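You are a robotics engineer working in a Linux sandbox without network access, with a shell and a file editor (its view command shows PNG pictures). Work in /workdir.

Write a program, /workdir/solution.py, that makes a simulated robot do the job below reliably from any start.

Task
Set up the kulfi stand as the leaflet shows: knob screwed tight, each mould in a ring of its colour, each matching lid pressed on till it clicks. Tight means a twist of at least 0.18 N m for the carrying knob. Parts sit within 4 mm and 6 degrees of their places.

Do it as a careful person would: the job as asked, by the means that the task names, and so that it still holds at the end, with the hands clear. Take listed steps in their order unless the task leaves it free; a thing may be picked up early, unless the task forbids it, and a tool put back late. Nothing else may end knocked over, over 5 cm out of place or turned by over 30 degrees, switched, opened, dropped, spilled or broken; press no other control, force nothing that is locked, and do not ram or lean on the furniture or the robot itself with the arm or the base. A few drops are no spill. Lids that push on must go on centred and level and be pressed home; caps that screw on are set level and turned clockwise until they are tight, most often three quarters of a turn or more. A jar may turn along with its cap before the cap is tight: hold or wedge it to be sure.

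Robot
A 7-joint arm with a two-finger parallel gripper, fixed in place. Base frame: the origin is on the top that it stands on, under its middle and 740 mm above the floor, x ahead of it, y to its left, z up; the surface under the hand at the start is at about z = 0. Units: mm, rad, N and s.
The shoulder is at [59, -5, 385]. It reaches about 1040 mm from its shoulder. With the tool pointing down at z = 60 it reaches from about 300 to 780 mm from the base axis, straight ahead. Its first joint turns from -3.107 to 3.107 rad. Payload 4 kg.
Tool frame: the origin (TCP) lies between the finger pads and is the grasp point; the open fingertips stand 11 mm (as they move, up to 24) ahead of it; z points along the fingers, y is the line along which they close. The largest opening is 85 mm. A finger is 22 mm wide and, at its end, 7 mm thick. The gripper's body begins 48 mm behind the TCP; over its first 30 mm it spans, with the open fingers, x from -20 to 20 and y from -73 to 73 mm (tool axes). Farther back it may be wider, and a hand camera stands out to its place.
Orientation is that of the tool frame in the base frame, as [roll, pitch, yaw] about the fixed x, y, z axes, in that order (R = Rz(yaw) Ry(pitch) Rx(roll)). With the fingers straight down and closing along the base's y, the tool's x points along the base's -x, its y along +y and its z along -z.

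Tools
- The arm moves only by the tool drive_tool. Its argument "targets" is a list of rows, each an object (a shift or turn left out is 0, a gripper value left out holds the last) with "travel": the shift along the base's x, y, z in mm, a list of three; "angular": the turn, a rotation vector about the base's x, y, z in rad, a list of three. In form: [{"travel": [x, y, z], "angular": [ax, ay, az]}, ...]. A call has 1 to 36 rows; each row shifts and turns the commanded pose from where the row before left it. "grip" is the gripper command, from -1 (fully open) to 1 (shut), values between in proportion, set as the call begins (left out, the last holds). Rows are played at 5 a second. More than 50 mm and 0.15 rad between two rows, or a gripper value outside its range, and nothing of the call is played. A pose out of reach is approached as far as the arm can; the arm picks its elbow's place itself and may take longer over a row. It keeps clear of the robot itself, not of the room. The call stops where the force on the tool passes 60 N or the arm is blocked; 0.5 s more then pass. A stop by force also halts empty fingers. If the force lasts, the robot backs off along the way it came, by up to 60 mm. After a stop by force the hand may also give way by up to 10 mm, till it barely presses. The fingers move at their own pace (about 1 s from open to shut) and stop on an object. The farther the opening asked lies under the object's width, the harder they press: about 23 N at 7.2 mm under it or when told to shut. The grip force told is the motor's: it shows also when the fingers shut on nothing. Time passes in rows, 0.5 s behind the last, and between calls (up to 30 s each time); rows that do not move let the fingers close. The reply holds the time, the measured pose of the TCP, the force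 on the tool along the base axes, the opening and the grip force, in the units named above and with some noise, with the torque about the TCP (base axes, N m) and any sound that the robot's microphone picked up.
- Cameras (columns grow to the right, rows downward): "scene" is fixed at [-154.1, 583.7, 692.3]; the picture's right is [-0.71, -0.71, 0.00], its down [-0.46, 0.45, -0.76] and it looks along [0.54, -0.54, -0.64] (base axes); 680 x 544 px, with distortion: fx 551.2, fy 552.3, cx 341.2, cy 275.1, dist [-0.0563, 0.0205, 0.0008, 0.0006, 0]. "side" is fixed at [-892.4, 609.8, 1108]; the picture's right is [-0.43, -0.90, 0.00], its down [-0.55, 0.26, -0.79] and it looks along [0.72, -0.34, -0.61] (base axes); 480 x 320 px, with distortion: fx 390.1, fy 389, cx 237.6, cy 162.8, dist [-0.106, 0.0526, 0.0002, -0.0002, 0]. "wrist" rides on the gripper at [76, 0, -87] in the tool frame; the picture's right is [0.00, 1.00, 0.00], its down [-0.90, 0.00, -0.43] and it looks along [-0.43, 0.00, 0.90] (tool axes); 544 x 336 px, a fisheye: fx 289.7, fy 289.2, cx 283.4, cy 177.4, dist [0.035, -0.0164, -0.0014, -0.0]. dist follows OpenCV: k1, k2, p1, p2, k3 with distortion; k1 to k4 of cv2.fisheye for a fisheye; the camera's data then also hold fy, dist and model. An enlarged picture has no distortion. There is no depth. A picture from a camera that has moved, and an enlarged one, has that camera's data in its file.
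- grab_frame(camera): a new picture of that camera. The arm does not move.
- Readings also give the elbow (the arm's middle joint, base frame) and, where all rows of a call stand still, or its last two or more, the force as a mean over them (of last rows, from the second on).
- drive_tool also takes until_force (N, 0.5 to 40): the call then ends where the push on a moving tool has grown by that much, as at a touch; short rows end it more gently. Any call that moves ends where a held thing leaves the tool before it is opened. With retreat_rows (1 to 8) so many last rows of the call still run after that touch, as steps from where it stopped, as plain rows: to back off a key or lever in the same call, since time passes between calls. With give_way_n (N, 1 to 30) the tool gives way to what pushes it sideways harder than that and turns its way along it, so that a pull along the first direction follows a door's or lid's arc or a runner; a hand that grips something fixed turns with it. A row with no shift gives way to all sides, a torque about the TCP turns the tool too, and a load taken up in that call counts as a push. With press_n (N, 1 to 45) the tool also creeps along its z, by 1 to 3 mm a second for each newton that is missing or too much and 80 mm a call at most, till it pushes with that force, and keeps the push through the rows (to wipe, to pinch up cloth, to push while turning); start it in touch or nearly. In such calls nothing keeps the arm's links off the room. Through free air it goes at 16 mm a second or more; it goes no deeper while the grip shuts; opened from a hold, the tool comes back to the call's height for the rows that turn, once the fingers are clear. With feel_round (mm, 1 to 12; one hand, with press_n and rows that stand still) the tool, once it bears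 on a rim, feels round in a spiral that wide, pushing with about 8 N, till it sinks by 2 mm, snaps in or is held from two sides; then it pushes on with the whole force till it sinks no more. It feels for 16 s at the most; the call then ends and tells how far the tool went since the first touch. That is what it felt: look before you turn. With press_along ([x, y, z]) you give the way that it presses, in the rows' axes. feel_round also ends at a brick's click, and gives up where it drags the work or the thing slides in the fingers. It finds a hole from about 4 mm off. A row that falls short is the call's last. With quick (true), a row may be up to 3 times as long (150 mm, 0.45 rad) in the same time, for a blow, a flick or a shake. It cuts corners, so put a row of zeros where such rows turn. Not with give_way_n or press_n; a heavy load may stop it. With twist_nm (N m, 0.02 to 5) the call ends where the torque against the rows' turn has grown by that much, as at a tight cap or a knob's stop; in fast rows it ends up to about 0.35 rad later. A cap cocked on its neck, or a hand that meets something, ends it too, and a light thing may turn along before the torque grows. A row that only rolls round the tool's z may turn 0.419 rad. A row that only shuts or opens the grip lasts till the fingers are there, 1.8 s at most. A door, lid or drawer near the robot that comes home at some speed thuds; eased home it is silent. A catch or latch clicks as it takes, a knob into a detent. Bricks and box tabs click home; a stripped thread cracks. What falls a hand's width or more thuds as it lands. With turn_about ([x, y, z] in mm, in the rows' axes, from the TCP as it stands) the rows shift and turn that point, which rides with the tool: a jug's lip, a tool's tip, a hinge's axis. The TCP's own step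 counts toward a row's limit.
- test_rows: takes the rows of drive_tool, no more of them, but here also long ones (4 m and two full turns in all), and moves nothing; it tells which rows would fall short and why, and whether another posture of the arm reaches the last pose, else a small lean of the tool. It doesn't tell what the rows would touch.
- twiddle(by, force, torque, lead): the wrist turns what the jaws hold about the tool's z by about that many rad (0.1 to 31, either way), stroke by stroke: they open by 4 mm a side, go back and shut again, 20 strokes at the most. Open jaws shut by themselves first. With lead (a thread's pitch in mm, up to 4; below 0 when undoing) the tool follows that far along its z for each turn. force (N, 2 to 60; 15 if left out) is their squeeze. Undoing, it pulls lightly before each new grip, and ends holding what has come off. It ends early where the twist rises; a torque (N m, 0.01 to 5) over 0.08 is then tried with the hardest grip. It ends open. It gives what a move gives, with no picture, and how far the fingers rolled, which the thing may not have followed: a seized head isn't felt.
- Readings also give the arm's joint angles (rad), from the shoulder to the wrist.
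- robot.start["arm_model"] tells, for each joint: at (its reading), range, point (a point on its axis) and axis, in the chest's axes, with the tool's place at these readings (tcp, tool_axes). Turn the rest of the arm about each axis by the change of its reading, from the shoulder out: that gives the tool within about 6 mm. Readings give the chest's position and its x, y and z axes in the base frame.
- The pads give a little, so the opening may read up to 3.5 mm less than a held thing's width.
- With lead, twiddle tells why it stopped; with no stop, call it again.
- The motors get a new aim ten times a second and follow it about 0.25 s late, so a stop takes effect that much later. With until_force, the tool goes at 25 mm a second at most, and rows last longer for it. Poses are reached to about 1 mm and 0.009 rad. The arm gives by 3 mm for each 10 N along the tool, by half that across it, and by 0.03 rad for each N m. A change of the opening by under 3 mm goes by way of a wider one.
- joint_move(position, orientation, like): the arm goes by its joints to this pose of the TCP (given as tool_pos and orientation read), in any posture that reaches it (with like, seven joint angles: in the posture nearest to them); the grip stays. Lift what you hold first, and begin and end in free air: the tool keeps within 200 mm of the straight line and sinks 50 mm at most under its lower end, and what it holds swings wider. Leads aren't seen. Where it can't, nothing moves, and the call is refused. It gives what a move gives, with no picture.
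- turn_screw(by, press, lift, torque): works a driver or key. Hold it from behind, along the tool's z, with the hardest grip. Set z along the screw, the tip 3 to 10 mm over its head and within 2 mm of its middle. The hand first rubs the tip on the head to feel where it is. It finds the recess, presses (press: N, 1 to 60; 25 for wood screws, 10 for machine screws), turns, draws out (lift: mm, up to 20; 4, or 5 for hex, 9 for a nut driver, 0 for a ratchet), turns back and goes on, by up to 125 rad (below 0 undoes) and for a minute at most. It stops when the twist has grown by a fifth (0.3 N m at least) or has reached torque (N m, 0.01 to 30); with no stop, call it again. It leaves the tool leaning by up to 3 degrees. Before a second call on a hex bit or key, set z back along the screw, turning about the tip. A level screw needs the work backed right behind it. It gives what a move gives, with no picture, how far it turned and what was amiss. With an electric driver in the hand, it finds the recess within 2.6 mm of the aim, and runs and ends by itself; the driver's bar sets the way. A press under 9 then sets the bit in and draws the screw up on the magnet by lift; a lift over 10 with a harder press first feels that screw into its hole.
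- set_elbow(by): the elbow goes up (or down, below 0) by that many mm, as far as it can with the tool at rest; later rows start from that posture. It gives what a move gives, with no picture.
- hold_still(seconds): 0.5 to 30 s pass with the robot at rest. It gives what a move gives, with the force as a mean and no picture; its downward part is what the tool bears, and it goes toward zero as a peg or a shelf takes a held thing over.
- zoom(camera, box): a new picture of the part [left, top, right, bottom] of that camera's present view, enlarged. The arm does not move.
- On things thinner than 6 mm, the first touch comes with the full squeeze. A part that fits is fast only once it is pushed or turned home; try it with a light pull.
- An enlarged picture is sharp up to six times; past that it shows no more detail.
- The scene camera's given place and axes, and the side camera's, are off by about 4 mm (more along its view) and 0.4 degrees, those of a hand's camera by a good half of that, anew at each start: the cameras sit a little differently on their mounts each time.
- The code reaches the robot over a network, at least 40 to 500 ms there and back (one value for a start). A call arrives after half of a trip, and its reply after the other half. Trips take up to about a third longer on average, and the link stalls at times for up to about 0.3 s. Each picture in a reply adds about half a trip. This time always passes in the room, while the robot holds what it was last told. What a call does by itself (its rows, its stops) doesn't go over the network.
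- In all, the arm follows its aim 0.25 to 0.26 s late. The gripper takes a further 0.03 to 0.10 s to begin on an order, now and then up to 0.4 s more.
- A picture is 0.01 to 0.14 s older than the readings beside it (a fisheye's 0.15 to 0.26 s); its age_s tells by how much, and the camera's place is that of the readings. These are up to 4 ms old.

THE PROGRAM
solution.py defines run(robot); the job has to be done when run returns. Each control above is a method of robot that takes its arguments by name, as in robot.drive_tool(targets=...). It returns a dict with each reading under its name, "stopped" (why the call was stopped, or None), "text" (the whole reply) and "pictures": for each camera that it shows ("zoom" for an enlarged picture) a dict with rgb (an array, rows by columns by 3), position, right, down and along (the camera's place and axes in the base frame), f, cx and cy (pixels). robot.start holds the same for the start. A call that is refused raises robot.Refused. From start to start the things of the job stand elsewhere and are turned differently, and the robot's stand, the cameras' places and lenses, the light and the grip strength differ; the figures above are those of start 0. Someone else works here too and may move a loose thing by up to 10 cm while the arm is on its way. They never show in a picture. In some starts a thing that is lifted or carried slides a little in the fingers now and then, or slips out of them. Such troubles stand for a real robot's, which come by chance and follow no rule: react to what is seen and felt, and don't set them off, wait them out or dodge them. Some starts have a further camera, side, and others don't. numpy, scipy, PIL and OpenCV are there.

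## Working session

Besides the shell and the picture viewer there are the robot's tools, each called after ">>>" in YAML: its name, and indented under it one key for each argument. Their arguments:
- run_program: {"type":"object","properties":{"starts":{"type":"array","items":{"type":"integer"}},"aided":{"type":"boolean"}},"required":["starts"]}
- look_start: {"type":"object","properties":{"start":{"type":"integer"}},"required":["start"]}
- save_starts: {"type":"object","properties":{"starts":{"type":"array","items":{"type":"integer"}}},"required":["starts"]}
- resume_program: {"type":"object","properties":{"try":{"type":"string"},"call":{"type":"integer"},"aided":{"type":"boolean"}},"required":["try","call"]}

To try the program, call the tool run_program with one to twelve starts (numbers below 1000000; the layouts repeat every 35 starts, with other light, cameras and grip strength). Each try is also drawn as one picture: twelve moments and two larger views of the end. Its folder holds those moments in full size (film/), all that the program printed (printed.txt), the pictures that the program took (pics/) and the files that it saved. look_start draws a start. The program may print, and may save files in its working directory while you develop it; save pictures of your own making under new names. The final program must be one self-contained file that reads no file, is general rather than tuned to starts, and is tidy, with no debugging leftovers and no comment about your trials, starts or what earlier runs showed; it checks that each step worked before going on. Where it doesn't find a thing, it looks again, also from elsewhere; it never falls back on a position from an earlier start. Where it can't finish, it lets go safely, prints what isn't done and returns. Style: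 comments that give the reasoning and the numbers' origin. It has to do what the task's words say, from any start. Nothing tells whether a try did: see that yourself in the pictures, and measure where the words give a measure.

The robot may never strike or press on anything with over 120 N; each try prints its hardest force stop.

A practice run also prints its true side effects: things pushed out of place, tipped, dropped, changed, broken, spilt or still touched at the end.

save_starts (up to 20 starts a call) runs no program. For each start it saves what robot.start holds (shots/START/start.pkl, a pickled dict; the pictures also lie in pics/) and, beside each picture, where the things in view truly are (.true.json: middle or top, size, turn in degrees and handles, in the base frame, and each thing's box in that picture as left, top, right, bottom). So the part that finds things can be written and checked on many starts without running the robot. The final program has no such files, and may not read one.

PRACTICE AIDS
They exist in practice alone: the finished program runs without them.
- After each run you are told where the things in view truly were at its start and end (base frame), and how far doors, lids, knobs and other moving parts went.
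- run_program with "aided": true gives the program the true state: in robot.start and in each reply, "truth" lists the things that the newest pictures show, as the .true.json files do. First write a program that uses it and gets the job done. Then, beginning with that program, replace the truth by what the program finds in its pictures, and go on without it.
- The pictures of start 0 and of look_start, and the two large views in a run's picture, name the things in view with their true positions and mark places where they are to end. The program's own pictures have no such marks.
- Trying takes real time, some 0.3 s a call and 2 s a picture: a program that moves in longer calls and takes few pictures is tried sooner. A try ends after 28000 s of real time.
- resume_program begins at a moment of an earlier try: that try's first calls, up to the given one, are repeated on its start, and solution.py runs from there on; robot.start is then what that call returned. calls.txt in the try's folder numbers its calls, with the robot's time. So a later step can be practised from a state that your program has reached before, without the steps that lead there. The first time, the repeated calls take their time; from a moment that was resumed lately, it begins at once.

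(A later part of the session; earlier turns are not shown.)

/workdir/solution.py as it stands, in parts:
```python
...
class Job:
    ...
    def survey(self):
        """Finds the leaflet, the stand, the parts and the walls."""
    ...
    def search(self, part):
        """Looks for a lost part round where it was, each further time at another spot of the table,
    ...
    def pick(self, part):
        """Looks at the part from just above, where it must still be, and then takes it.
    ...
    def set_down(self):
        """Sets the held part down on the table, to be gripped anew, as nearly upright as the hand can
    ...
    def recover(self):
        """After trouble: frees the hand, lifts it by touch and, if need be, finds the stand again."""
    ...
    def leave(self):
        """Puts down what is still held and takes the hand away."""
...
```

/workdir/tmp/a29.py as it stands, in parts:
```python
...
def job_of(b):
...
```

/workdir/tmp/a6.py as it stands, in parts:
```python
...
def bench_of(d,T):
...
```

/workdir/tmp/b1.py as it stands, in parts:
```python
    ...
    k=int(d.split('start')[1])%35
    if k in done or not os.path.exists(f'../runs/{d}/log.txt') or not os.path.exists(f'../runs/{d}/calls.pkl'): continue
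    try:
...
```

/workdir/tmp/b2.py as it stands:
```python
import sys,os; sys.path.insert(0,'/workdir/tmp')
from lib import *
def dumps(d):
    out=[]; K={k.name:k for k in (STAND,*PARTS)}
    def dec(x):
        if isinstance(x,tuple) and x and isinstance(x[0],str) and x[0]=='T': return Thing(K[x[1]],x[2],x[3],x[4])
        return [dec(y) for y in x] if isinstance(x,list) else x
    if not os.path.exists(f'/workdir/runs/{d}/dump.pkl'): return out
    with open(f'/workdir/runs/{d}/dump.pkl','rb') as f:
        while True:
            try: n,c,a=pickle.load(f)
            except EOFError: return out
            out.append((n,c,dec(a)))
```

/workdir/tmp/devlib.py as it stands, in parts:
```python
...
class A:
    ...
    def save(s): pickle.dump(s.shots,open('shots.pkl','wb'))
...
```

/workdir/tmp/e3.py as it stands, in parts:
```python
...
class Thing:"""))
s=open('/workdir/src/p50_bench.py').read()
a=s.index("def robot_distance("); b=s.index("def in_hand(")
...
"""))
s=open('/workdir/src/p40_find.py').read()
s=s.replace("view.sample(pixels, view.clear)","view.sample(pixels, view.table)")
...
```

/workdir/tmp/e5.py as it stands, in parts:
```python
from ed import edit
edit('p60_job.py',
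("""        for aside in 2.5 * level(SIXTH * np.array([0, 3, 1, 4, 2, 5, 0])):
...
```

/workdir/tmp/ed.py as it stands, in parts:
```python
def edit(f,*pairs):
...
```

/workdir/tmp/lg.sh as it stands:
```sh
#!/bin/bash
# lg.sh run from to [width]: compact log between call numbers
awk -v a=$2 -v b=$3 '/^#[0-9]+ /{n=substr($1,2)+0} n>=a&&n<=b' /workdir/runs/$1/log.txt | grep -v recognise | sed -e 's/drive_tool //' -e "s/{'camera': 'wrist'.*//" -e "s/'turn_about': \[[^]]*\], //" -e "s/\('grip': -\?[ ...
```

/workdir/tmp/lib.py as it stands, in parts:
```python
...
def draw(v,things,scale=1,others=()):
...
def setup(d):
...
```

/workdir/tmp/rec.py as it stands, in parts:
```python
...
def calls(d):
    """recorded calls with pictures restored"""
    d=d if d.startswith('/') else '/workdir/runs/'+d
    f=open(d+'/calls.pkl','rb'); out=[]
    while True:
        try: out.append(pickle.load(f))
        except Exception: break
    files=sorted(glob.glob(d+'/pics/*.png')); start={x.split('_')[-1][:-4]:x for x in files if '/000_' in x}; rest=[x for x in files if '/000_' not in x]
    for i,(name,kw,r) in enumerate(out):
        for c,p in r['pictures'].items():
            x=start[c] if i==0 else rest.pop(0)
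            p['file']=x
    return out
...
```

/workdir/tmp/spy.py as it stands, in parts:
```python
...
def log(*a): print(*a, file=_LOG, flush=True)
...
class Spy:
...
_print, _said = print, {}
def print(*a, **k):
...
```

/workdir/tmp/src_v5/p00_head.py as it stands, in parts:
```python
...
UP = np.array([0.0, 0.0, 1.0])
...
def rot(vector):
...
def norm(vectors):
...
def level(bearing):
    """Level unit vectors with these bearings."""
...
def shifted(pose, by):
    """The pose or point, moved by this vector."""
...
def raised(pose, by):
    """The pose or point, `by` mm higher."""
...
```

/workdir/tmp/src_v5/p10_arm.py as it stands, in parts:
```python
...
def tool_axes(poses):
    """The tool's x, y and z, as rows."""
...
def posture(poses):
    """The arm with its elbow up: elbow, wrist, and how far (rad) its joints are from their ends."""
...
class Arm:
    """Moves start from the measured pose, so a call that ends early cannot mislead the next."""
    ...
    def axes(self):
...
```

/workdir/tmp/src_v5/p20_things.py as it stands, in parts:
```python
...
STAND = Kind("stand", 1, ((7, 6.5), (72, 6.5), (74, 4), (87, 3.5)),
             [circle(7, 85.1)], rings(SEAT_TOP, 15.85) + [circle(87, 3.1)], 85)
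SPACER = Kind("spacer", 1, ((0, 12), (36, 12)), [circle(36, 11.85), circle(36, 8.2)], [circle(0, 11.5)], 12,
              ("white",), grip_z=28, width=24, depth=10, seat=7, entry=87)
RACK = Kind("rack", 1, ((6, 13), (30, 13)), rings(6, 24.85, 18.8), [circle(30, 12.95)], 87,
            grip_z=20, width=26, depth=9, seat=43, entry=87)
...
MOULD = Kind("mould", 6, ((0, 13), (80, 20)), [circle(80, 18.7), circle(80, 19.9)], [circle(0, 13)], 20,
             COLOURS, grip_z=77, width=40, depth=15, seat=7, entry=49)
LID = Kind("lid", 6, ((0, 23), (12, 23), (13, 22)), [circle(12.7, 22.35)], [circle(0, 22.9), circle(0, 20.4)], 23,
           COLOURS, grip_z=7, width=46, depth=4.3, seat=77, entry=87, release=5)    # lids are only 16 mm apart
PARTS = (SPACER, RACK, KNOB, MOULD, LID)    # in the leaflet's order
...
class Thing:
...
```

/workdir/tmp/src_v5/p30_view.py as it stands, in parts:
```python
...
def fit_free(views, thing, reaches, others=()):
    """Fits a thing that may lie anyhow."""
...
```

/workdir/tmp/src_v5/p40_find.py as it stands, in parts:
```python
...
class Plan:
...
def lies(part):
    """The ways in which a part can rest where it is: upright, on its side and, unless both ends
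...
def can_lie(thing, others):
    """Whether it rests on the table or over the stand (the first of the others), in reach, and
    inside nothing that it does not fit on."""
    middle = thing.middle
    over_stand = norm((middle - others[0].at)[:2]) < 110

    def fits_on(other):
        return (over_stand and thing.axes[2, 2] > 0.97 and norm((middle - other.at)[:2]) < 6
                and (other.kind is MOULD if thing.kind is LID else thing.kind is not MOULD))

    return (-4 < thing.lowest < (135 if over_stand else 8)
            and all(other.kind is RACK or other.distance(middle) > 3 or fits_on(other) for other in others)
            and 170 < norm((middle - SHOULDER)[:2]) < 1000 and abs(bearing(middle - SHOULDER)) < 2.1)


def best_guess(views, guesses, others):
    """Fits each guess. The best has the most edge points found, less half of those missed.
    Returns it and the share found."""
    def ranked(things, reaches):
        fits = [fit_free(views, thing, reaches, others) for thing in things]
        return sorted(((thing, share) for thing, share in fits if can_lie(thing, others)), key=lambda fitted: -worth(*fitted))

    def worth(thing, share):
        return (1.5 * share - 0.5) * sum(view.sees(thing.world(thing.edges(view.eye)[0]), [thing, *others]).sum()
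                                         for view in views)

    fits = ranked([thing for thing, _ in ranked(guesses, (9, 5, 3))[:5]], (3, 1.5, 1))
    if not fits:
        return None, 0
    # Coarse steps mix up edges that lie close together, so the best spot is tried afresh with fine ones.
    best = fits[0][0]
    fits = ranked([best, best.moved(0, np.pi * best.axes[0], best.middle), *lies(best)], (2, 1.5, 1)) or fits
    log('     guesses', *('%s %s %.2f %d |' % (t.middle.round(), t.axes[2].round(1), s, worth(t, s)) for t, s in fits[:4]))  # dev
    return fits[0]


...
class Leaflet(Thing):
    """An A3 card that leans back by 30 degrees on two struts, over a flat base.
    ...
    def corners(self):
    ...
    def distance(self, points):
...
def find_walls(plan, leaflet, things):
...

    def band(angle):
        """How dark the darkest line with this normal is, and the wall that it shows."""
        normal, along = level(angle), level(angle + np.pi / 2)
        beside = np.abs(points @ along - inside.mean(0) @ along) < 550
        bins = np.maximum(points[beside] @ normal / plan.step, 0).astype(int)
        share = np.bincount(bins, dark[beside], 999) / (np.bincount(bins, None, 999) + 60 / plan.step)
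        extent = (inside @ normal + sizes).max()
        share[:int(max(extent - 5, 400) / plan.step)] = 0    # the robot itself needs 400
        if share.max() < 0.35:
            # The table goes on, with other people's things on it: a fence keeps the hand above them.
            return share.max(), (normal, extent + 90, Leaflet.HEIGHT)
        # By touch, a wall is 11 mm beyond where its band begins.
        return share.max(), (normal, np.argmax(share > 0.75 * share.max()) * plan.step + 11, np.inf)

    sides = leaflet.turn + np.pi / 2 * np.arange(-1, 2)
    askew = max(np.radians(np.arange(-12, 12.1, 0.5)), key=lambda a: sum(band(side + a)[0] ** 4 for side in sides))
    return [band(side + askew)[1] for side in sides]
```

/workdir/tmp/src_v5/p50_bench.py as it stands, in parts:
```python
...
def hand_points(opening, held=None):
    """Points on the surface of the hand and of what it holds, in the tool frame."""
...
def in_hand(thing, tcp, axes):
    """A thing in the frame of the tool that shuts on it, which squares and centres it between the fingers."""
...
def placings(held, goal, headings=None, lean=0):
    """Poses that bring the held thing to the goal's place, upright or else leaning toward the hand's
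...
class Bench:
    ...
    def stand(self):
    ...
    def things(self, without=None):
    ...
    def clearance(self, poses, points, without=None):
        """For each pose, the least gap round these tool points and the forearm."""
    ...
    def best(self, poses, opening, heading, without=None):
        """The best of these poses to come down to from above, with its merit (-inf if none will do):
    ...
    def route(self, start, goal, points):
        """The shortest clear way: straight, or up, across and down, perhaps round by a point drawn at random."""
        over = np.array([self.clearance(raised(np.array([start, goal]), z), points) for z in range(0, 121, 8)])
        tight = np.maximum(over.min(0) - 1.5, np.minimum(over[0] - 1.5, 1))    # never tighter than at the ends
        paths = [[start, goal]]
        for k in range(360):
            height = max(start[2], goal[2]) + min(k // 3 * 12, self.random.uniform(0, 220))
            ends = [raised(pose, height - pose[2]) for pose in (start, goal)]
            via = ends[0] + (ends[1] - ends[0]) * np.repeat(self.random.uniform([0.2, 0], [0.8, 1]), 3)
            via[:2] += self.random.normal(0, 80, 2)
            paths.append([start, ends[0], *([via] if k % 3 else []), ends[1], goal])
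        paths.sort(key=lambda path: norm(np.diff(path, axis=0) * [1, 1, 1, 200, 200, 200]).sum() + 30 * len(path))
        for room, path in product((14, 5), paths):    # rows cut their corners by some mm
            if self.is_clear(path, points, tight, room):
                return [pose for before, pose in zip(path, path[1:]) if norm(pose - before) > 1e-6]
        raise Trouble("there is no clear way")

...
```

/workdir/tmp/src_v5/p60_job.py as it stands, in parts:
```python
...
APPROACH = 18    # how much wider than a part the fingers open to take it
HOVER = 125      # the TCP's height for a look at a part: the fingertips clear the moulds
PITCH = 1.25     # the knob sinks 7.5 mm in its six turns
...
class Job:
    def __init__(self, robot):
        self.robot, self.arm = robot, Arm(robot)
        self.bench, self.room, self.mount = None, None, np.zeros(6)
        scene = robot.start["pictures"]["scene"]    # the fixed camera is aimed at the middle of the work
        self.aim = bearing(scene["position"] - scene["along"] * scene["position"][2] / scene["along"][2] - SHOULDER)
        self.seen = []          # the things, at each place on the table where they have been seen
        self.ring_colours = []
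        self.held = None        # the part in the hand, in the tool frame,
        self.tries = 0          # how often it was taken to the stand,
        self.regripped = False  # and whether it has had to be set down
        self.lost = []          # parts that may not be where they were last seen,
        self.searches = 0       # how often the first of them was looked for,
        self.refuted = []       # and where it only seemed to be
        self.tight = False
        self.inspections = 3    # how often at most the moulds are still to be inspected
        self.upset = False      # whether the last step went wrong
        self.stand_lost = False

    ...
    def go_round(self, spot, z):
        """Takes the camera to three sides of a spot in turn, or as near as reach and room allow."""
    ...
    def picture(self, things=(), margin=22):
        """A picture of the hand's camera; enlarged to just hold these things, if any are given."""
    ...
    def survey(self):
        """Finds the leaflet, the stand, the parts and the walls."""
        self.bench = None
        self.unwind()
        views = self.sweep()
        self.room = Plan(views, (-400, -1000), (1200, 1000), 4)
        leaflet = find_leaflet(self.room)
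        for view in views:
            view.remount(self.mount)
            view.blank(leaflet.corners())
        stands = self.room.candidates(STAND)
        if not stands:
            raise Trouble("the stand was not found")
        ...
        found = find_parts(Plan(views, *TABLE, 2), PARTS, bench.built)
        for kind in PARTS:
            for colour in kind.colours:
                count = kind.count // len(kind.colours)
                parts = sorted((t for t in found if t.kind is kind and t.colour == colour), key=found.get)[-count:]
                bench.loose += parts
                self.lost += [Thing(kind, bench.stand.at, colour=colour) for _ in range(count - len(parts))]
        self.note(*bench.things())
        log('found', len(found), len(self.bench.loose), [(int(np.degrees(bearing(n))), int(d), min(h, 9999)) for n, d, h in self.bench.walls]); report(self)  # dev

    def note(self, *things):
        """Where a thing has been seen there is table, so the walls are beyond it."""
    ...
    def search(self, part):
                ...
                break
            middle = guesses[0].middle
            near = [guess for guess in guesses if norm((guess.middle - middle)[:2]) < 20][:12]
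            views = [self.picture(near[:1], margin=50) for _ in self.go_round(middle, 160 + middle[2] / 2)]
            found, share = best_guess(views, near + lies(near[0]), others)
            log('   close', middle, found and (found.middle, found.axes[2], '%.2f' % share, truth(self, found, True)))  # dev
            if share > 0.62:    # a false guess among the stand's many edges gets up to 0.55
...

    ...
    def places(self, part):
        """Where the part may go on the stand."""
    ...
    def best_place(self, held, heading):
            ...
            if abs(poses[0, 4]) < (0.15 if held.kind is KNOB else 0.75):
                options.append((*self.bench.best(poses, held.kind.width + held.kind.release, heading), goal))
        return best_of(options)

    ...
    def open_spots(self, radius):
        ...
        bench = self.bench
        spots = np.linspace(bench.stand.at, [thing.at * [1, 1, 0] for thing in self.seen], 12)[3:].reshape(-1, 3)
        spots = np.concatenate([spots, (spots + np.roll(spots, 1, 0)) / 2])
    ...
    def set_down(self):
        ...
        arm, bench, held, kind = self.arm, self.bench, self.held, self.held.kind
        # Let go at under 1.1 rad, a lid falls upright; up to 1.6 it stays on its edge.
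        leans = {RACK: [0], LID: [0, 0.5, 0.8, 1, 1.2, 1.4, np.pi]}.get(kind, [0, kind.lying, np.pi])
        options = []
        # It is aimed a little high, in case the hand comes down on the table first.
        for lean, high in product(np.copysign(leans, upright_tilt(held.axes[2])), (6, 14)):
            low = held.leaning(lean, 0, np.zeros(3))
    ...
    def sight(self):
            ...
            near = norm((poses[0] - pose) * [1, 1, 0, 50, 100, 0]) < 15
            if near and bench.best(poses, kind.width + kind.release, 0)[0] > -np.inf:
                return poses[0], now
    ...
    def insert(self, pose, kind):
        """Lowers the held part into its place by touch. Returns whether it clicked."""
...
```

```bash
cd /workdir/tmp && sed -i "s|files=sorted(glob.glob(d+'/pics/\*.png'));|files=sorted(glob.glob(d+'/pics/*.png'),key=lambda x:int(x.split('/')[-1].split('_')[0]));|" rec.py && ./lg.sh 031_start5 352 388 170 | grep -v 'seen\|stained\|guesses\|   stand' | cut -c1-170; python3 - <<'E'
import sys; sys.path.insert(0,'/workdir/tmp')
from b2 import *
d='031_start5'; V,T=setup(d); D=dumps(d); n=D[2][1]
Z=[V[k] for k in sorted(V) if k>n][:3]; print([z.n for z in Z],[z.rgb.shape for z in Z])
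lid=Thing(LID,np.array([360,-95,13.]),rot([np.pi,0,0]).T)
from PIL import Image
f,s=fit_free(Z,lid,(2,1.5,1),D[2][2][2]); print(f.middle,s)
Image.fromarray(np.hstack([cv2.resize(draw(z,[f]),(440,440)) for z in Z])).save('v.png')
E
```

```text
#352 {until_force: 4, n: 1, d: [0.0, 0.0, -18.1]} t 754.4 [412.1, 83.7, 111.0] F [0.3, -0.4, 0.3] Mz 0.0 w 46.3 stopped in row 1: the force on the tool changed by as much
   feel at 8.8
#353 {press_n: 10, feel_round: 4, press_along: [0, 0, -1], n: 3, } t 757.0 [412.0, 84.4, 102.3] F [-0.7, -0.5, 1.3] Mz -0.02 w 46.3 stopped in row 3: it sank and bears ag
   inserted 0.1 snap
#354 {grip: -0.19, n: 1, } t 758.4 [412.0, 84.4, 102.2] F [-0.2, 0.6, 0.3] Mz 0.0 w 50.7  
#355 {n: 5, d: [0.0, 0.0, 62.8]} t 760.3 [412.8, 83.2, 165.8] F [0.0, 1.2, 0.5] Mz 0.0 w 50.7  
#356 zoom 
   fitted pink lid [-0.66 -0.43  0.33] [ 0. -0.] 0.90 err [0.6, 1.5, -0.2]
   done pink lid clicked True truth ([0.6, 1.5, -0.2], {centre: [413.0, 81.0, 84.0], yaw: 111.0, tilt: 0, foot_top_z: [77.0, 90.0]})
#357 {grip: -0.50, n: 1, } t 763.2 [412.7, 83.2, 165.6] F [-0.4, 0.5, 0.0] Mz 0.0 w 65.0  
pick yellow lid [719.34  51.28   0.  ] merit 15.7 [719.34  51.28  24.47   1.26   0.     0.  ]
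#358 {n: 13, d: [306.6, -31.9, -40.6]} t 767.2 [719.0, 52.6, 123.7] F [-0.8, -0.1, 0.1] Mz 0.01 w 65.0  
#359 grab_frame 
#360 {until_force: 6, n: 5, d: [-1.8, -1.0, -84.2]} t 772.7 [717.0, 51.7, 39.9] F [0.2, -0.8, -0.3] Mz -0.03 w 65.0  
#361 {until_force: 6, n: 1, d: [0.2, -0.1, -15.4]} t 774.3 [716.9, 52.3, 24.8] F [0.5, -0.2, 0.6] Mz -0.02 w 65.0  
#362 {grip: 1.0, n: 1, } t 776.3 [717.0, 52.3, 25.2] F [0.2, 0.4, -0.2] Mz 0.0 w 46.1  
#363 {n: 3, d: [0.0, 0.0, 18.0]} t 777.9 [716.7, 51.5, 42.3] F [0.0, 0.4, -0.4] Mz 0.02 w 46.1  
place None None merit -inf None
set down yellow lid -0.0 6 [ 506.98 -155.12    0.  ] 27.37612437762898 [ 507.16 -154.59   31.2     1.24   -0.      0.  ]
#364 {n: 10, d: [-209.5, -206.1, 8.9]} t 783.0 [509.9, -154.3, 49.4] F [-1.1, 0.7, -0.3] Mz -0.01 w 46.1  
#365 {until_force: 3, n: 2, d: [0.0, 0.0, -45.0]} t 785.3 [509.8, -155.0, 25.2] F [0.3, 0.5, 1.1] Mz 0.01 w 46.1 stopped in row 2: the force on the tool changed by as muc
#366 {grip: -0.50, n: 1, } t 786.9 [509.8, -155.1, 25.2] F [0.2, -0.1, 0.6] Mz 0.02 w 63.9  
#367 {n: 6, d: [0.0, 0.0, 119.8]} t 789.0 [509.5, -154.7, 146.1] F [-0.6, 0.5, -0.8] Mz 0.01 w 63.9  
#368 {grip: -1.0, n: 1, } t 790.6 [509.5, -154.7, 146.0] F [0.3, -0.7, 0.0] Mz -0.03 w 84.8  
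#369 {n: 6, d: [0.1, -0.8, 114.0]} t 792.8 [507.4, -153.9, 261.2] F [0.6, -0.4, -1.0] Mz 0.01 w 84.8  
#370 grab_frame 
#371 {n: 18, d: [2.2, -1.6, -41.2]} t 798.2 [509.3, -157.3, 219.5] F [0.1, 0.2, -1.2] Mz 0.0 w 84.8  
#372 grab_frame 
#373 {n: 18, d: [0.3, 1.8, 20.5]} t 803.5 [509.7, -155.7, 240.7] F [-0.1, -0.3, 0.0] Mz 0.0 w 84.8  
#374 grab_frame 
search yellow lid [ 509.61 -155.49   -0.  ]
#375 {n: 5, d: [-0.1, 0.2, -57.4]} t 808.4 [510.2, -154.9, 183.5] F [-0.4, -0.1, 0.3] Mz 0.01 w 84.8  
#376 zoom 
#377 {n: 18, d: [-0.6, -0.6, -40.2]} t 813.7 [510.0, -155.8, 143.0] F [0.3, -0.9, -0.6] Mz 0.01 w 84.8  
#378 zoom 
#379 {n: 18, d: [-0.4, 0.3, 20.2]} t 819.1 [509.9, -155.6, 162.5] F [-0.1, -0.3, -0.1] Mz -0.02 w 84.8  
#380 zoom 
   close [ 509.61 -155.49    6.5 ] (array([ 509.73, -155.82,    6.69]), array([-0.01,  0.  ,  1.  ]), 0.97, ([0.7, 1.2, -0.3], {centre: [509.0, -157.0, 7.0], yaw: -101.0,
#381 {grip: -0.50, n: 1, } t 824.2 [509.9, -155.5, 162.5] F [0.3, -0.8, -0.9] Mz 0.02 w 64.2  
pick yellow lid [ 509.71 -155.81    0.  ] merit 16.3 [ 509.71 -155.81   24.47    1.63    0.      0.  ]
#382 {n: 4, d: [-0.2, -0.3, -37.5]} t 826.4 [508.4, -153.8, 125.2] F [0.0, -0.5, 0.1] Mz 0.01 w 64.2  
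#383 grab_frame 
#384 {until_force: 6, n: 5, d: [0.7, -1.9, -85.7]} t 832.0 [509.6, -156.7, 39.2] F [0.9, -0.4, 0.2] Mz -0.02 w 64.2  
#385 {until_force: 6, n: 1, d: [-0.5, 1.0, -14.7]} t 833.5 [508.8, -156.0, 24.8] F [0.2, 0.7, 0.1] Mz -0.02 w 64.2  
#386 {grip: 1.0, n: 1, } t 835.5 [509.8, -155.5, 25.0] F [-0.3, 0.2, -0.1] Mz 0.01 w 46.0  
#387 {n: 3, d: [0.0, 0.0, 18.0]} t 837.1 [508.5, -156.2, 42.8] F [-0.6, -0.3, 0.1] Mz -0.01 w 46.0  
place yellow lid [338.96   5.38  77.  ] merit 5.6 [339.14   5.43 102.     0.28   0.01   0.  ]
#388 {n: 17, d: [-193.4, 154.7, 128.2]} t 840.5 [393.4, -63.3, 172.5] F [-0.1, 0.0, 0.1] Mz -0.02 w 0.1 stopped in row 12: the held thing left the tool {heard: thud}
TROUBLE stopped in row 12: the held thing left the tool
[398, 400, 402] [(544, 544, 3), (544, 544, 3), (544, 544, 3)]
[360.84 -94.79   5.87] 0.8267477203647416
```

View /workdir/tmp/v.png

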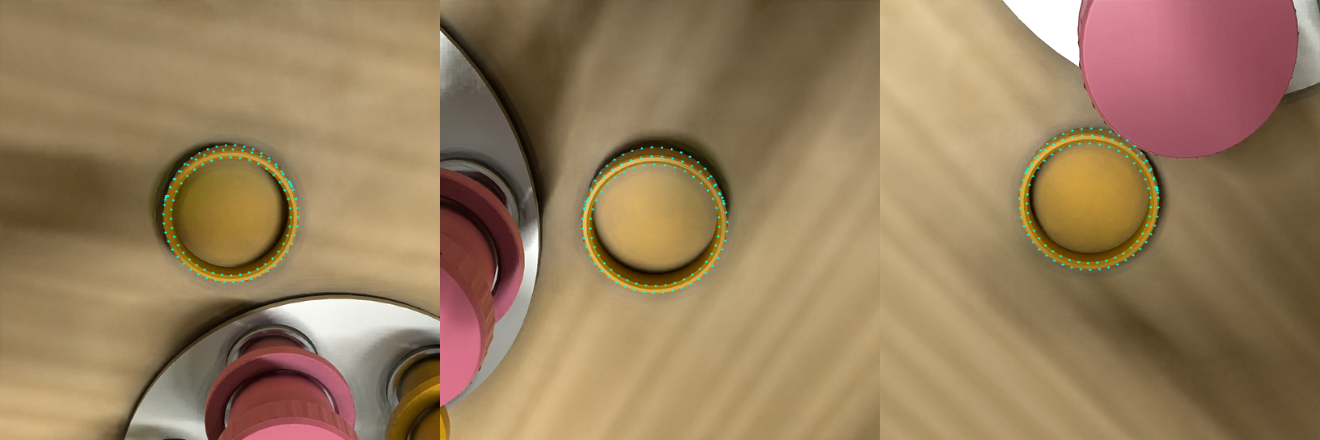

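```bash
cd /workdir/tmp && ./lg.sh 031_start0 354 361 200 | grep -v 'seen\|   stand' | cut -c1-180; cat > b3.py <<'E'
import sys; sys.path.insert(0,'/workdir/tmp')
from b2 import *
from a29 import *
d='031_start19'; C=calls(d); b=bench_of(d,C[0][2]['truth'])
sp=[t for t in b.loose if t.kind is SPACER][0]
start=np.array([790,98,169,-1.7,0,0.]); 
for n in (203,204,205,206): print(C[n][0],C[n][2].get('tool_pos'),C[n][2].get('orientation'))
goal=raised(np.array([789.72,91.38,40.36,-0.65,-0.24,0.45]),85)
for z in (-85,-40,0,20,40,80,120): p=raised(goal,z)[None]; print(z,b.clearance(p,hand_points(42),sp),posture(p)[2])
d='031_start5'; C=calls(d); b=bench_of(d,C[0][2]['truth']); D=dumps(d); others=D[1][2][2]
b.built=[t for t in others if t.at[2]>3 or t.kind is STAND]; b.loose=[t for t in others if t not in b.built]
j=job_of(b); lid=Thing(LID,np.array([717,51.5,0.]),colour='yellow'); 
for tilt in (0,0.01,-0.01):
  pose=np.array([717,51.5,24.5,1.26,tilt,0]); held=in_hand(lid,pose[:3],tool_axes(pose)); g=j.places(held)[0]; P=placings(held,g)
  print(np.min([b.clearance(raised(P,z),hand_points(51)) for z in (0,25,70)],0).round(1)); print(posture(P)[2].round(1))
E
python3 b3.py
```

```text
#354 grab_frame 
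#355 {until_force: 6, n: 5, d: [-1.2, -2.3, -82.2]} t 643.1 [206.2, -30.1, 42.5] F [-0.1, 0.8, -0.1] Mz 0.0 w 64.1  
#356 {until_force: 6, n: 1, d: [-0.3, 0.9, -15.7]} t 644.4 [205.6, -29.1, 26.5] F [0.0, 0.3, 0.0] Mz -0.03 w 64.1  
#357 {grip: 1.0, n: 1, } t 646.1 [205.4, -29.0, 26.6] F [0.9, -0.2, 0.4] Mz 0.01 w 46.4  
#358 {n: 3, d: [0.0, 0.0, 18.0]} t 647.4 [204.4, -29.5, 44.2] F [0.5, -0.1, 0.1] Mz 0.03 w 46.4  
place yellow lid [417.12  73.26  77.  ] merit 9.3 [422.65  74.4  103.6    0.2   -0.36   0.  ]
TROUBLE there is no clear way
#359 {until_force: 10, n: 4, d: [0.0, 0.0, 100.0]} t 652.2 [205.0, -29.0, 144.3] F [0.2, -0.1, 0.2] Mz -0.01 w 46.4  
place yellow lid [417.12  73.26  77.  ] merit 9.1 [420.87  69.04 103.6   -0.84  -0.36   0.  ]
#360 {n: 11, d: [199.3, 116.7, 28.3]} t 655.1 [405.3, 88.9, 173.3] F [0.2, 0.4, -0.5] Mz 0.0 w 46.4  
#361 zoom 
   held yellow lid moved [-0.02  0.01  0.05] axis [-0.01 -0.    0.  ] 0.91 err [0.3, 0.3, 0.2]
   fitted yellow mould [-0.16  0.09  0.01] [ 0.01 -0.01] 0.62 err [-0.2, 0.7, 0.0]
drive_tool [719.0, 86.9, 267.1] [3.136, 0.002, 2.028]
zoom None None
drive_tool [719.0, 87.0, 267.1] [3.137, 0.002, 2.026]
drive_tool [718.7, 87.1, 268.2] [3.137, 0.002, 2.026]
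-85 [3.1] [0.08]
-40 [3.1] [0.11]
0 [14.56] [0.12]
20 [17.44] [0.11]
40 [15.1] [0.1]
80 [14.5] [0.05]
120 [14.5] [-0.03]
[-1.   0.5  0.4 -0.3 -1.1 -0.  -4.  -7.4 -7.6 -6.6 -7.4 -5.4 -8.1 -7.4 -2.7 -0.5 -1.3 -0.1  0.3 -0.1 -1.3 -0.6  1.4 -0.7 -1.   0.5  0.4 -0.3 -1.1 -0.  -4.  -7.4 -7.6 -6.6 -7.4 -5.4 -8.1
 -7.4 -2.7 -0.5 -1.3]
[0.1 0.3 0.4 0.4 0.4 0.4 0.4 0.4 0.4 0.4 0.4 0.4 0.4 0.4 0.4 0.4 0.4 0.4 0.4 0.4 0.4 0.4 0.4 0.4 0.4 0.4 0.4 0.4 0.4 0.4 0.4 0.4 0.4 0.4 0.4 0.4 0.4 0.4 0.4 0.3 0.1]
[-1.   0.5  0.4 -0.3 -1.2 -0.1 -4.2 -7.6 -7.6 -6.7 -7.4 -5.2 -8.1 -7.2 -2.5 -0.4 -1.2 -0.1  0.3 -0.  -1.3 -0.7  1.3 -0.8 -1.   0.6  0.5 -0.4 -1.1  0.1 -3.8 -7.2 -7.6 -6.4 -7.4 -5.6 -8.1
 -7.6 -2.9 -0.6 -1.3]
[0.1 0.3 0.4 0.5 0.4 0.4 0.4 0.4 0.4 0.4 0.4 0.4 0.4 0.4 0.4 0.4 0.4 0.4 0.4 0.4 0.4 0.4 0.4 0.4 0.4 0.4 0.4 0.4 0.4 0.4 0.4 0.4 0.4 0.4 0.4 0.4 0.4 0.5 0.4 0.3 0.1]
[-1.   0.6  0.5 -0.4 -1.1  0.1 -3.8 -7.2 -7.6 -6.4 -7.4 -5.6 -8.1 -7.6 -2.9 -0.6 -1.3 -0.1  0.3 -0.1 -1.2 -0.5  1.5 -0.6 -1.   0.5  0.4 -0.3 -1.2 -0.1 -4.2 -7.6 -7.6 -6.7 -7.4 -5.2 -8.1
 -7.2 -2.5 -0.4 -1.2]
[0.1 0.3 0.4 0.4 0.4 0.4 0.4 0.4 0.4 0.4 0.4 0.4 0.4 0.5 0.5 0.5 0.5 0.5 0.5 0.5 0.5 0.5 0.5 0.5 0.5 0.5 0.5 0.5 0.4 0.4 0.4 0.4 0.4 0.4 0.4 0.4 0.4 0.4 0.4 0.3 0.1]
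```

```bash
cd /workdir/tmp && cat > b4.py <<'E'
import sys,os; sys.path.insert(0,'/workdir/tmp')
from a6 import *
rows=[]
for d in sorted(os.listdir('../runs')):
    if d<'024' or not os.path.exists(f'../runs/{d}/log.txt'): continue
    L=open(f'../runs/{d}/log.txt').read()
    if '\nfound ' not in L: continue
    T=calls(d)[0][2].get('truth')
    if not T: continue
    th=things(T); L=L[:L.index('\nfound ')]
    for m in re.finditer(r'recognise (\w+) (\w+) \[(.*?)\] (\S+) \[(.*?)\] (\d+)',L):
        K={k.name:k for k in PARTS}[m[2]]; at=np.array(m[3].split(),float); br=float(m[5].split()[0])
        if m[1] in K.colours and (K is not MOULD or br<-0.4):
            rows.append((any(t.kind is K and norm(t.at-at)<8 for t in th),K.name,float(m[4]),int(m[6]),d,at[:2].round()))
for k in ('spacer','knob','mould','lid'):
    s=sorted((r[2],r[3]) for r in rows if r[0] and r[1]==k); print(k,len(s),s[:8],'1view',[x[0] for x in s if x[1]==1][:8])
    print('   false',[(r[2],r[3],r[4][4:],r[5].tolist()) for r in rows if not r[0] and r[1]==k])
E
python3 b4.py
```

```text
spacer 48 [(0.45, 3), (0.51, 3), (0.52, 3), (0.54, 3), (0.54, 3), (0.55, 3), (0.56, 1), (0.56, 1)] 1view [0.56, 0.56]
   false [(0.32, 2, 'start0', [79.0, 390.0]), (0.32, 1, 'start16', [94.0, 323.0]), (0.3, 3, 'start16', [170.0, 301.0]), (0.31, 2, 'start0', [80.0, 390.0]), (0.63, 1, 'start14', [93.0, 295.0]), (0.52, 1, 'start5', [104.0, 329.0]), (0.31, 1, 'start1', [63.0, 351.0]), (0.39, 1, 'start15', [-73.0, 327.0]), (0.58, 1, 'start7', [67.0, 267.0]), (0.35, 1, 'start15', [-73.0, 326.0]), (0.3, 2, 'start20', [213.0, 255.0]), (0.44, 2, 'start20', [129.0, 261.0]), (0.46, 1, 'start21', [222.0, 537.0]), (0.44, 1, 'start9', [167.0, 256.0]), (0.58, 1, 'start24', [93.0, 289.0]), (0.34, 1, 'start24', [96.0, 315.0]), (0.51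, 1, 'start25', [69.0, 267.0]), (0.39, 2, 'start26', [213.0, 254.0]), (0.44, 2, 'start26', [128.0, 257.0]), (0.36, 1, 'start31', [178.0, 289.0]), (0.61, 1, 'start14', [91.0, 295.0]), (0.34, 2, 'start19', [173.0, 298.0])]
knob 48 [(0.55, 3), (0.58, 3), (0.59, 3), (0.59, 3), (0.61, 3), (0.62, 3), (0.62, 3), (0.62, 3)] 1view []
   false [(0.43, 1, 'start32', [76.0, 266.0]), (0.4, 1, 'start5', [113.0, 291.0]), (0.4, 1, 'start5', [112.0, 291.0]), (0.43, 1, 'start18', [106.0, 287.0]), (0.31, 1, 'start18', [197.0, 558.0]), (0.3, 1, 'start19', [110.0, 679.0]), (0.35, 2, 'start12', [32.0, 259.0]), (0.34, 1, 'start24', [77.0, 347.0]), (0.38, 1, 'start3', [153.0, 263.0]), (0.4, 1, 'start3', [154.0, 308.0]), (0.57, 1, 'start31', [84.0, 279.0]), (0.37, 1, 'start0', [97.0, 378.0]), (0.35, 2, 'start14', [84.0, 251.0]), (0.35, 1, 'start5', [112.0, 292.0])]
mould 288 [(0.36, 3), (0.37, 3), (0.4, 3), (0.41, 2), (0.41, 3), (0.41, 3), (0.42, 3), (0.42, 3)] 1view [0.63, 0.86]
   false [(0.44, 1, 'start0', [77.0, 452.0]), (0.45, 1, 'start0', [74.0, 456.0]), (0.37, 1, 'start15', [-114.0, 360.0]), (0.53, 1, 'start9', [185.0, 368.0]), (0.42, 1, 'start15', [-115.0, 360.0]), (0.47, 1, 'start17', [182.0, 374.0]), (0.54, 1, 'start18', [133.0, 423.0]), (0.48, 1, 'start20', [209.0, 346.0]), (0.42, 1, 'start21', [218.0, 324.0]), (0.49, 1, 'start21', [165.0, 239.0]), (0.47, 1, 'start2', [155.0, 393.0]), (0.71, 1, 'start3', [45.0, 268.0]), (0.55, 1, 'start3', [150.0, 409.0]), (0.44, 1, 'start30', [217.0, 337.0]), (0.6, 1, 'start31', [191.0, 369.0]), (0.49, 1, 'start0', [72.0, 453.0]), (0.37, 1, 'start28', [109.0, 278.0]), (0.47, 1, 'start5', [127.0, 434.0])]
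lid 288 [(0.42, 3), (0.42, 6), (0.45, 6), (0.45, 6), (0.46, 6), (0.47, 6), (0.47, 6), (0.47, 6)] 1view [0.6, 0.68]
   false [(0.43, 1, 'start13', [-96.0, 333.0]), (0.33, 1, 'start13', [16.0, 367.0]), (0.72, 1, 'start5', [-64.0, 391.0]), (0.53, 1, 'start5', [-70.0, 386.0]), (0.56, 1, 'start11', [-43.0, 360.0]), (0.47, 1, 'start4', [89.0, 288.0]), (0.36, 1, 'start7', [115.0, 611.0]), (0.5, 1, 'start9', [175.0, 564.0]), (0.54, 1, 'start9', [121.0, 377.0]), (0.41, 1, 'start18', [71.0, 490.0]), (0.43, 3, 'start19', [113.0, 402.0]), (0.48, 1, 'start20', [71.0, 232.0]), (0.58, 1, 'start21', [67.0, 350.0]), (0.49, 1, 'start4', [90.0, 285.0]), (0.59, 1, 'start9', [174.0, 564.0]), (0.49, 1, 'start9', [122.0, 377.0]), (0.48, 1, 'start9', [7.0, 356.0]), (0.57, 1, 'start29', [63.0, 424.0]), (0.66, 1, 'start3', [-77.0, 396.0]), (0.67, 1, 'start3', [-31.0, 355.0]), (0.46, 1, 'start3', [133.0, 596.0]), (0.6, 2, 'start3', [75.0, 443.0]), (0.52, 1, 'start5', [-78.0, 379.0]), (0.38, 1, 'start5', [-26.0, 353.0])]
```

```bash
cd /workdir/tmp && cat > e1.py <<'E'
from ed import edit
edit('p40_find.py',
('''    middle = thing.middle
    over_stand =''','''    middle = thing.middle
    core = middle + 0.7 * (thing.corners() - middle)    # smaller, as its edge may dip into a mould
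    over_stand ='''),
('''all(other.kind is RACK or other.distance(middle) > 3 or fits_on(other) for other in others)''',
 '''all(other.kind is RACK or other.distance(core).min() > -3 or fits_on(other) for other in others)'''),
('''    fits = ranked([thing for thing, _ in ranked(guesses, (9, 5, 3))[:5]], (3, 1.5, 1))
    if not fits:
        return None, 0
    # Coarse steps mix up edges that lie close together, so the best spot is tried afresh with fine ones.
''','''    # Coarse steps reach far but mix up edges that lie close together, so every guess is also tried
    # with fine ones alone, and so is the best spot in the end.
    fits = ranked(guesses + [thing for thing, _ in ranked(guesses, (9, 5, 3))[:5]], (3, 1.5, 1))
    if not fits:
        return None, 0
'''),
('''    def band(angle):
        """How dark the darkest line with this normal is, and the wall that it shows."""
''','''    def band(angle):
        """For the darkest line with this normal: how dark it is and how far, and how far the things reach."""
'''),
('''        if share.max() < 0.35:
            # The table goes on, with other people's things on it: a fence keeps the hand above them.
            return share.max(), (normal, extent + 90, Leaflet.HEIGHT)
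        # By touch, a wall is 11 mm beyond where its band begins.
        return share.max(), (normal, np.argmax(share > 0.75 * share.max()) * plan.step + 11, np.inf)
''','''        # By touch, a wall is 11 mm beyond where its band begins.
        return share.max(), np.argmax(share > 0.75 * share.max()) * plan.step + 11, extent
'''),
('''    return [band(side + askew)[1] for side in sides]
''','''    walls = []
    for side in sides:
        normal, (darkness, far, extent) = level(side + askew), band(side + askew)
        if darkness > 0.35:
            walls.append((normal, far, np.inf))
        elif side == leaflet.turn:    # the leaflet hides most of a wall right behind it
            walls.append((normal, extent + 10, np.inf))
        # Where the table goes on, other people's things are on it: a fence keeps the hand above them.
        walls.append((normal, extent + 90, Leaflet.HEIGHT + 15))
    return walls
'''))
edit('p50_bench.py',
('''            ends = [raised(pose, height - pose[2]) for pose in (start, goal)]
''','''            shares = self.random.uniform(0, 1, 2) if k % 2 else (1, 1)    # far out, an end cannot rise much
            ends = [raised(pose, share * (height - pose[2])) for pose, share in zip((start, goal), shares)]
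'''),
('for k in range(360):','for k in range(600):'),('min(k // 3 * 12,','min(k // 6 * 12,'))
edit('p60_job.py',
('''        for kind in PARTS:
            for colour in kind.colours:
                count = kind.count // len(kind.colours)
                parts = sorted((t for t in found if t.kind is kind and t.colour == colour), key=found.get)[-count:]
                bench.loose += parts
                self.lost += [Thing(kind, bench.stand.at, colour=colour) for _ in range(count - len(parts))]
        self.note(*bench.things())
''','''        # The kit lies together; what looks like a part away from the rest is likely someone else's.
        middle = np.median([thing.at for thing in [bench.stand, *found]], 0)
        ranked = sorted(found, key=lambda thing: norm(thing.at - middle) / 400 - found[thing])
        for kind in PARTS:
            for colour in kind.colours:
                parts = [thing for thing in ranked if thing.kind is kind and thing.colour == colour]
                parts += [Thing(kind, middle, colour=colour) for _ in range(kind.count)]
                for part in parts[:kind.count // len(kind.colours)]:
                    # One that fewer than three pictures bear out is looked for from closer by.
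                    (bench.loose if found.get(part, 0) > 1.05 else self.lost).append(part)
        self.homes = [thing.at for thing in bench.things()]
        self.note(*bench.things())
'''),
('''        self.seen = []          # the things, at each place on the table where they have been seen
''','''        self.homes = []         # where the things stood at first,
        self.seen = []          # and they, at each place on the table where they have been seen
'''),
('''[thing.at * [1, 1, 0] for thing in self.seen], 12)''','''self.homes, 12)'''),
('''            near = [guess for guess in guesses if norm((guess.middle - middle)[:2]) < 20][:12]
            views = [self.picture(near[:1], margin=50) for _ in self.go_round(middle, 160 + middle[2] / 2)]
            found, share = best_guess(views, near + lies(near[0]), others)
''','''            views = [self.picture(guesses[:1], margin=50) for _ in self.go_round(middle, 160 + middle[2] / 2)]
            near = [guess for guess in lies(guesses[0]) + guesses[::-1] if norm((guess.middle - middle)[:2]) < 20]
            ways = {(*guess.axes[2].round(1), round(guess.lowest)): guess for guess in near}    # the best of each
            found, share = best_guess(views, list(ways.values()), others)
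'''),
('''self.bench.best(poses, held.kind.width + held.kind.release, heading)''','''self.bench.best(poses, held.kind.width + SNUG, heading)'''),
('''bench.best(poses, kind.width + kind.release, 0)''','''bench.best(poses, kind.width + SNUG, 0)'''),
('''HOVER = 125 ''','''SNUG = 2         # and for how much there must be room on the stand, where the neighbours give a little
HOVER = 125 '''),
('''        # Let go at under 1.1 rad, a lid falls upright; up to 1.6 it stays on its edge.
        leans = {RACK: [0], LID: [0, 0.5, 0.8, 1, 1.2, 1.4, np.pi]}.get(kind, [0, kind.lying, np.pi])''',
'''        # A lid's middle is over its rim at a lean of 1.2 rad; let go well short of that, it falls upright.
        leans = {RACK: [0], LID: [0, 0.5, 0.8, 1, kind.lying, np.pi]}.get(kind, [0, kind.lying, np.pi])'''),
('(6, 14)):','(6, 14, 24)):'),
)
E
python3 e1.py && cat > b5.py <<'E'
import sys; sys.path.insert(0,'/workdir/tmp')
from b2 import *
from a29 import *
def pose_of(r):
    a=Arm.__new__(Arm); a.state=r; return a.pose
d='031_start19'; C=calls(d); b=bench_of(d,C[0][2]['truth'])
goal=raised(np.array([789.72,91.38,40.36,-0.65,-0.24,0.45]),85); t=time.time()
print(np.array(b.route(pose_of(C[205][2]),goal,hand_points(42))),time.time()-t)
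d='031_start0'; C=calls(d); b=bench_of(d,C[0][2]['truth']); b.loose=[]; b.built=things([r for n,k,r in C if r.get('truth')][-1]['truth'])
s=pose_of(C[358][2]); lid=Thing(LID,np.array([202,-25,18.])); held=in_hand(lid,s[:3],tool_axes(s)); print(s,b.clearance(s[None],hand_points(46,held)),posture(s)[2])
goal=shifted(np.array([422.65,74.4,103.6,0.2,-0.36,0]),69*UP-25*level(.2)); t=time.time()
print(np.array(b.route(s,goal,hand_points(46,held))),time.time()-t)
E
python3 b5.py
```

```text
[[719.    87.   268.23   2.03  -0.    -0.  ]
 [670.24  -7.13 238.78  -0.1   -0.19   0.36]
 [789.72  91.38 169.6   -0.65  -0.24   0.45]
 [789.72  91.38 125.36  -0.65  -0.24   0.45]] 0.3871018886566162
[204.4  -29.5   44.2   -0.82  -0.35   0.  ] [30.08] 0.015275422578502784
[[ 204.4   -29.5    48.12   -0.82   -0.35    0.  ]
 [ 380.34 -132.1   147.52   -0.76   -0.35    0.  ]
 [ 398.15   69.43  192.08    0.2    -0.36    0.  ]
 [ 398.15   69.43  172.6     0.2    -0.36    0.  ]] 0.24937701225280762
```

```bash
cd /workdir && cat > tmp/exp_flip.py <<'E'

FORCE = []
def _run(robot):
    robot = Spy(robot); job = Job(robot); robot.job = job
    job.survey(); b = job.bench; used = []
    for kind, lean in PLAN:
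        part = min((t for t in b.loose if t.kind is kind and t.standing and t not in used), key=lambda t: norm(t.at - b.stand.at))
        n0, steps = robot.n, []
        try:
            job.pick(part); FORCE[:] = [lean]; job.set_down()
        except Trouble as t: log('TROUBLE', t); job.upset = True
        FORCE[:] = []
        for k in range(30):
            try:
                odd = [t for t in b.loose if not t.standing]
                if job.upset: job.recover()
                elif job.held: job.set_down()
                elif job.lost:
                    job.search(job.lost[0]); t = b.loose[-1]; steps.append('%.1f' % np.arccos(np.clip(t.axes[2, 2], -1, 1)))
                elif odd: job.pick(odd[0])
                else: break
            except Trouble as t: log('TROUBLE', t); job.upset = True; steps.append(str(t)[-22:])
        _print(kind.name, n0, robot.n, steps); used.append(b.loose[-1])
    job.leave()
E
cat > tmp/mkexp.sh <<'E'
#!/bin/bash
cd /workdir; (cat src/p*.py tmp/spy.py; echo "PLAN = $1"; cat tmp/exp_flip.py) | sed 's/leans = {RACK/leans = FORCE or {RACK/' > solution.py; python3 -m py_compile solution.py
E
chmod +x tmp/mkexp.sh; tmp/mkexp.sh '[(LID,1.25),(LID,1.25),(LID,1.57),(MOULD,1.48),(KNOB,1.5),(SPACER,1.57)]'
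```

```text
(no output)
```

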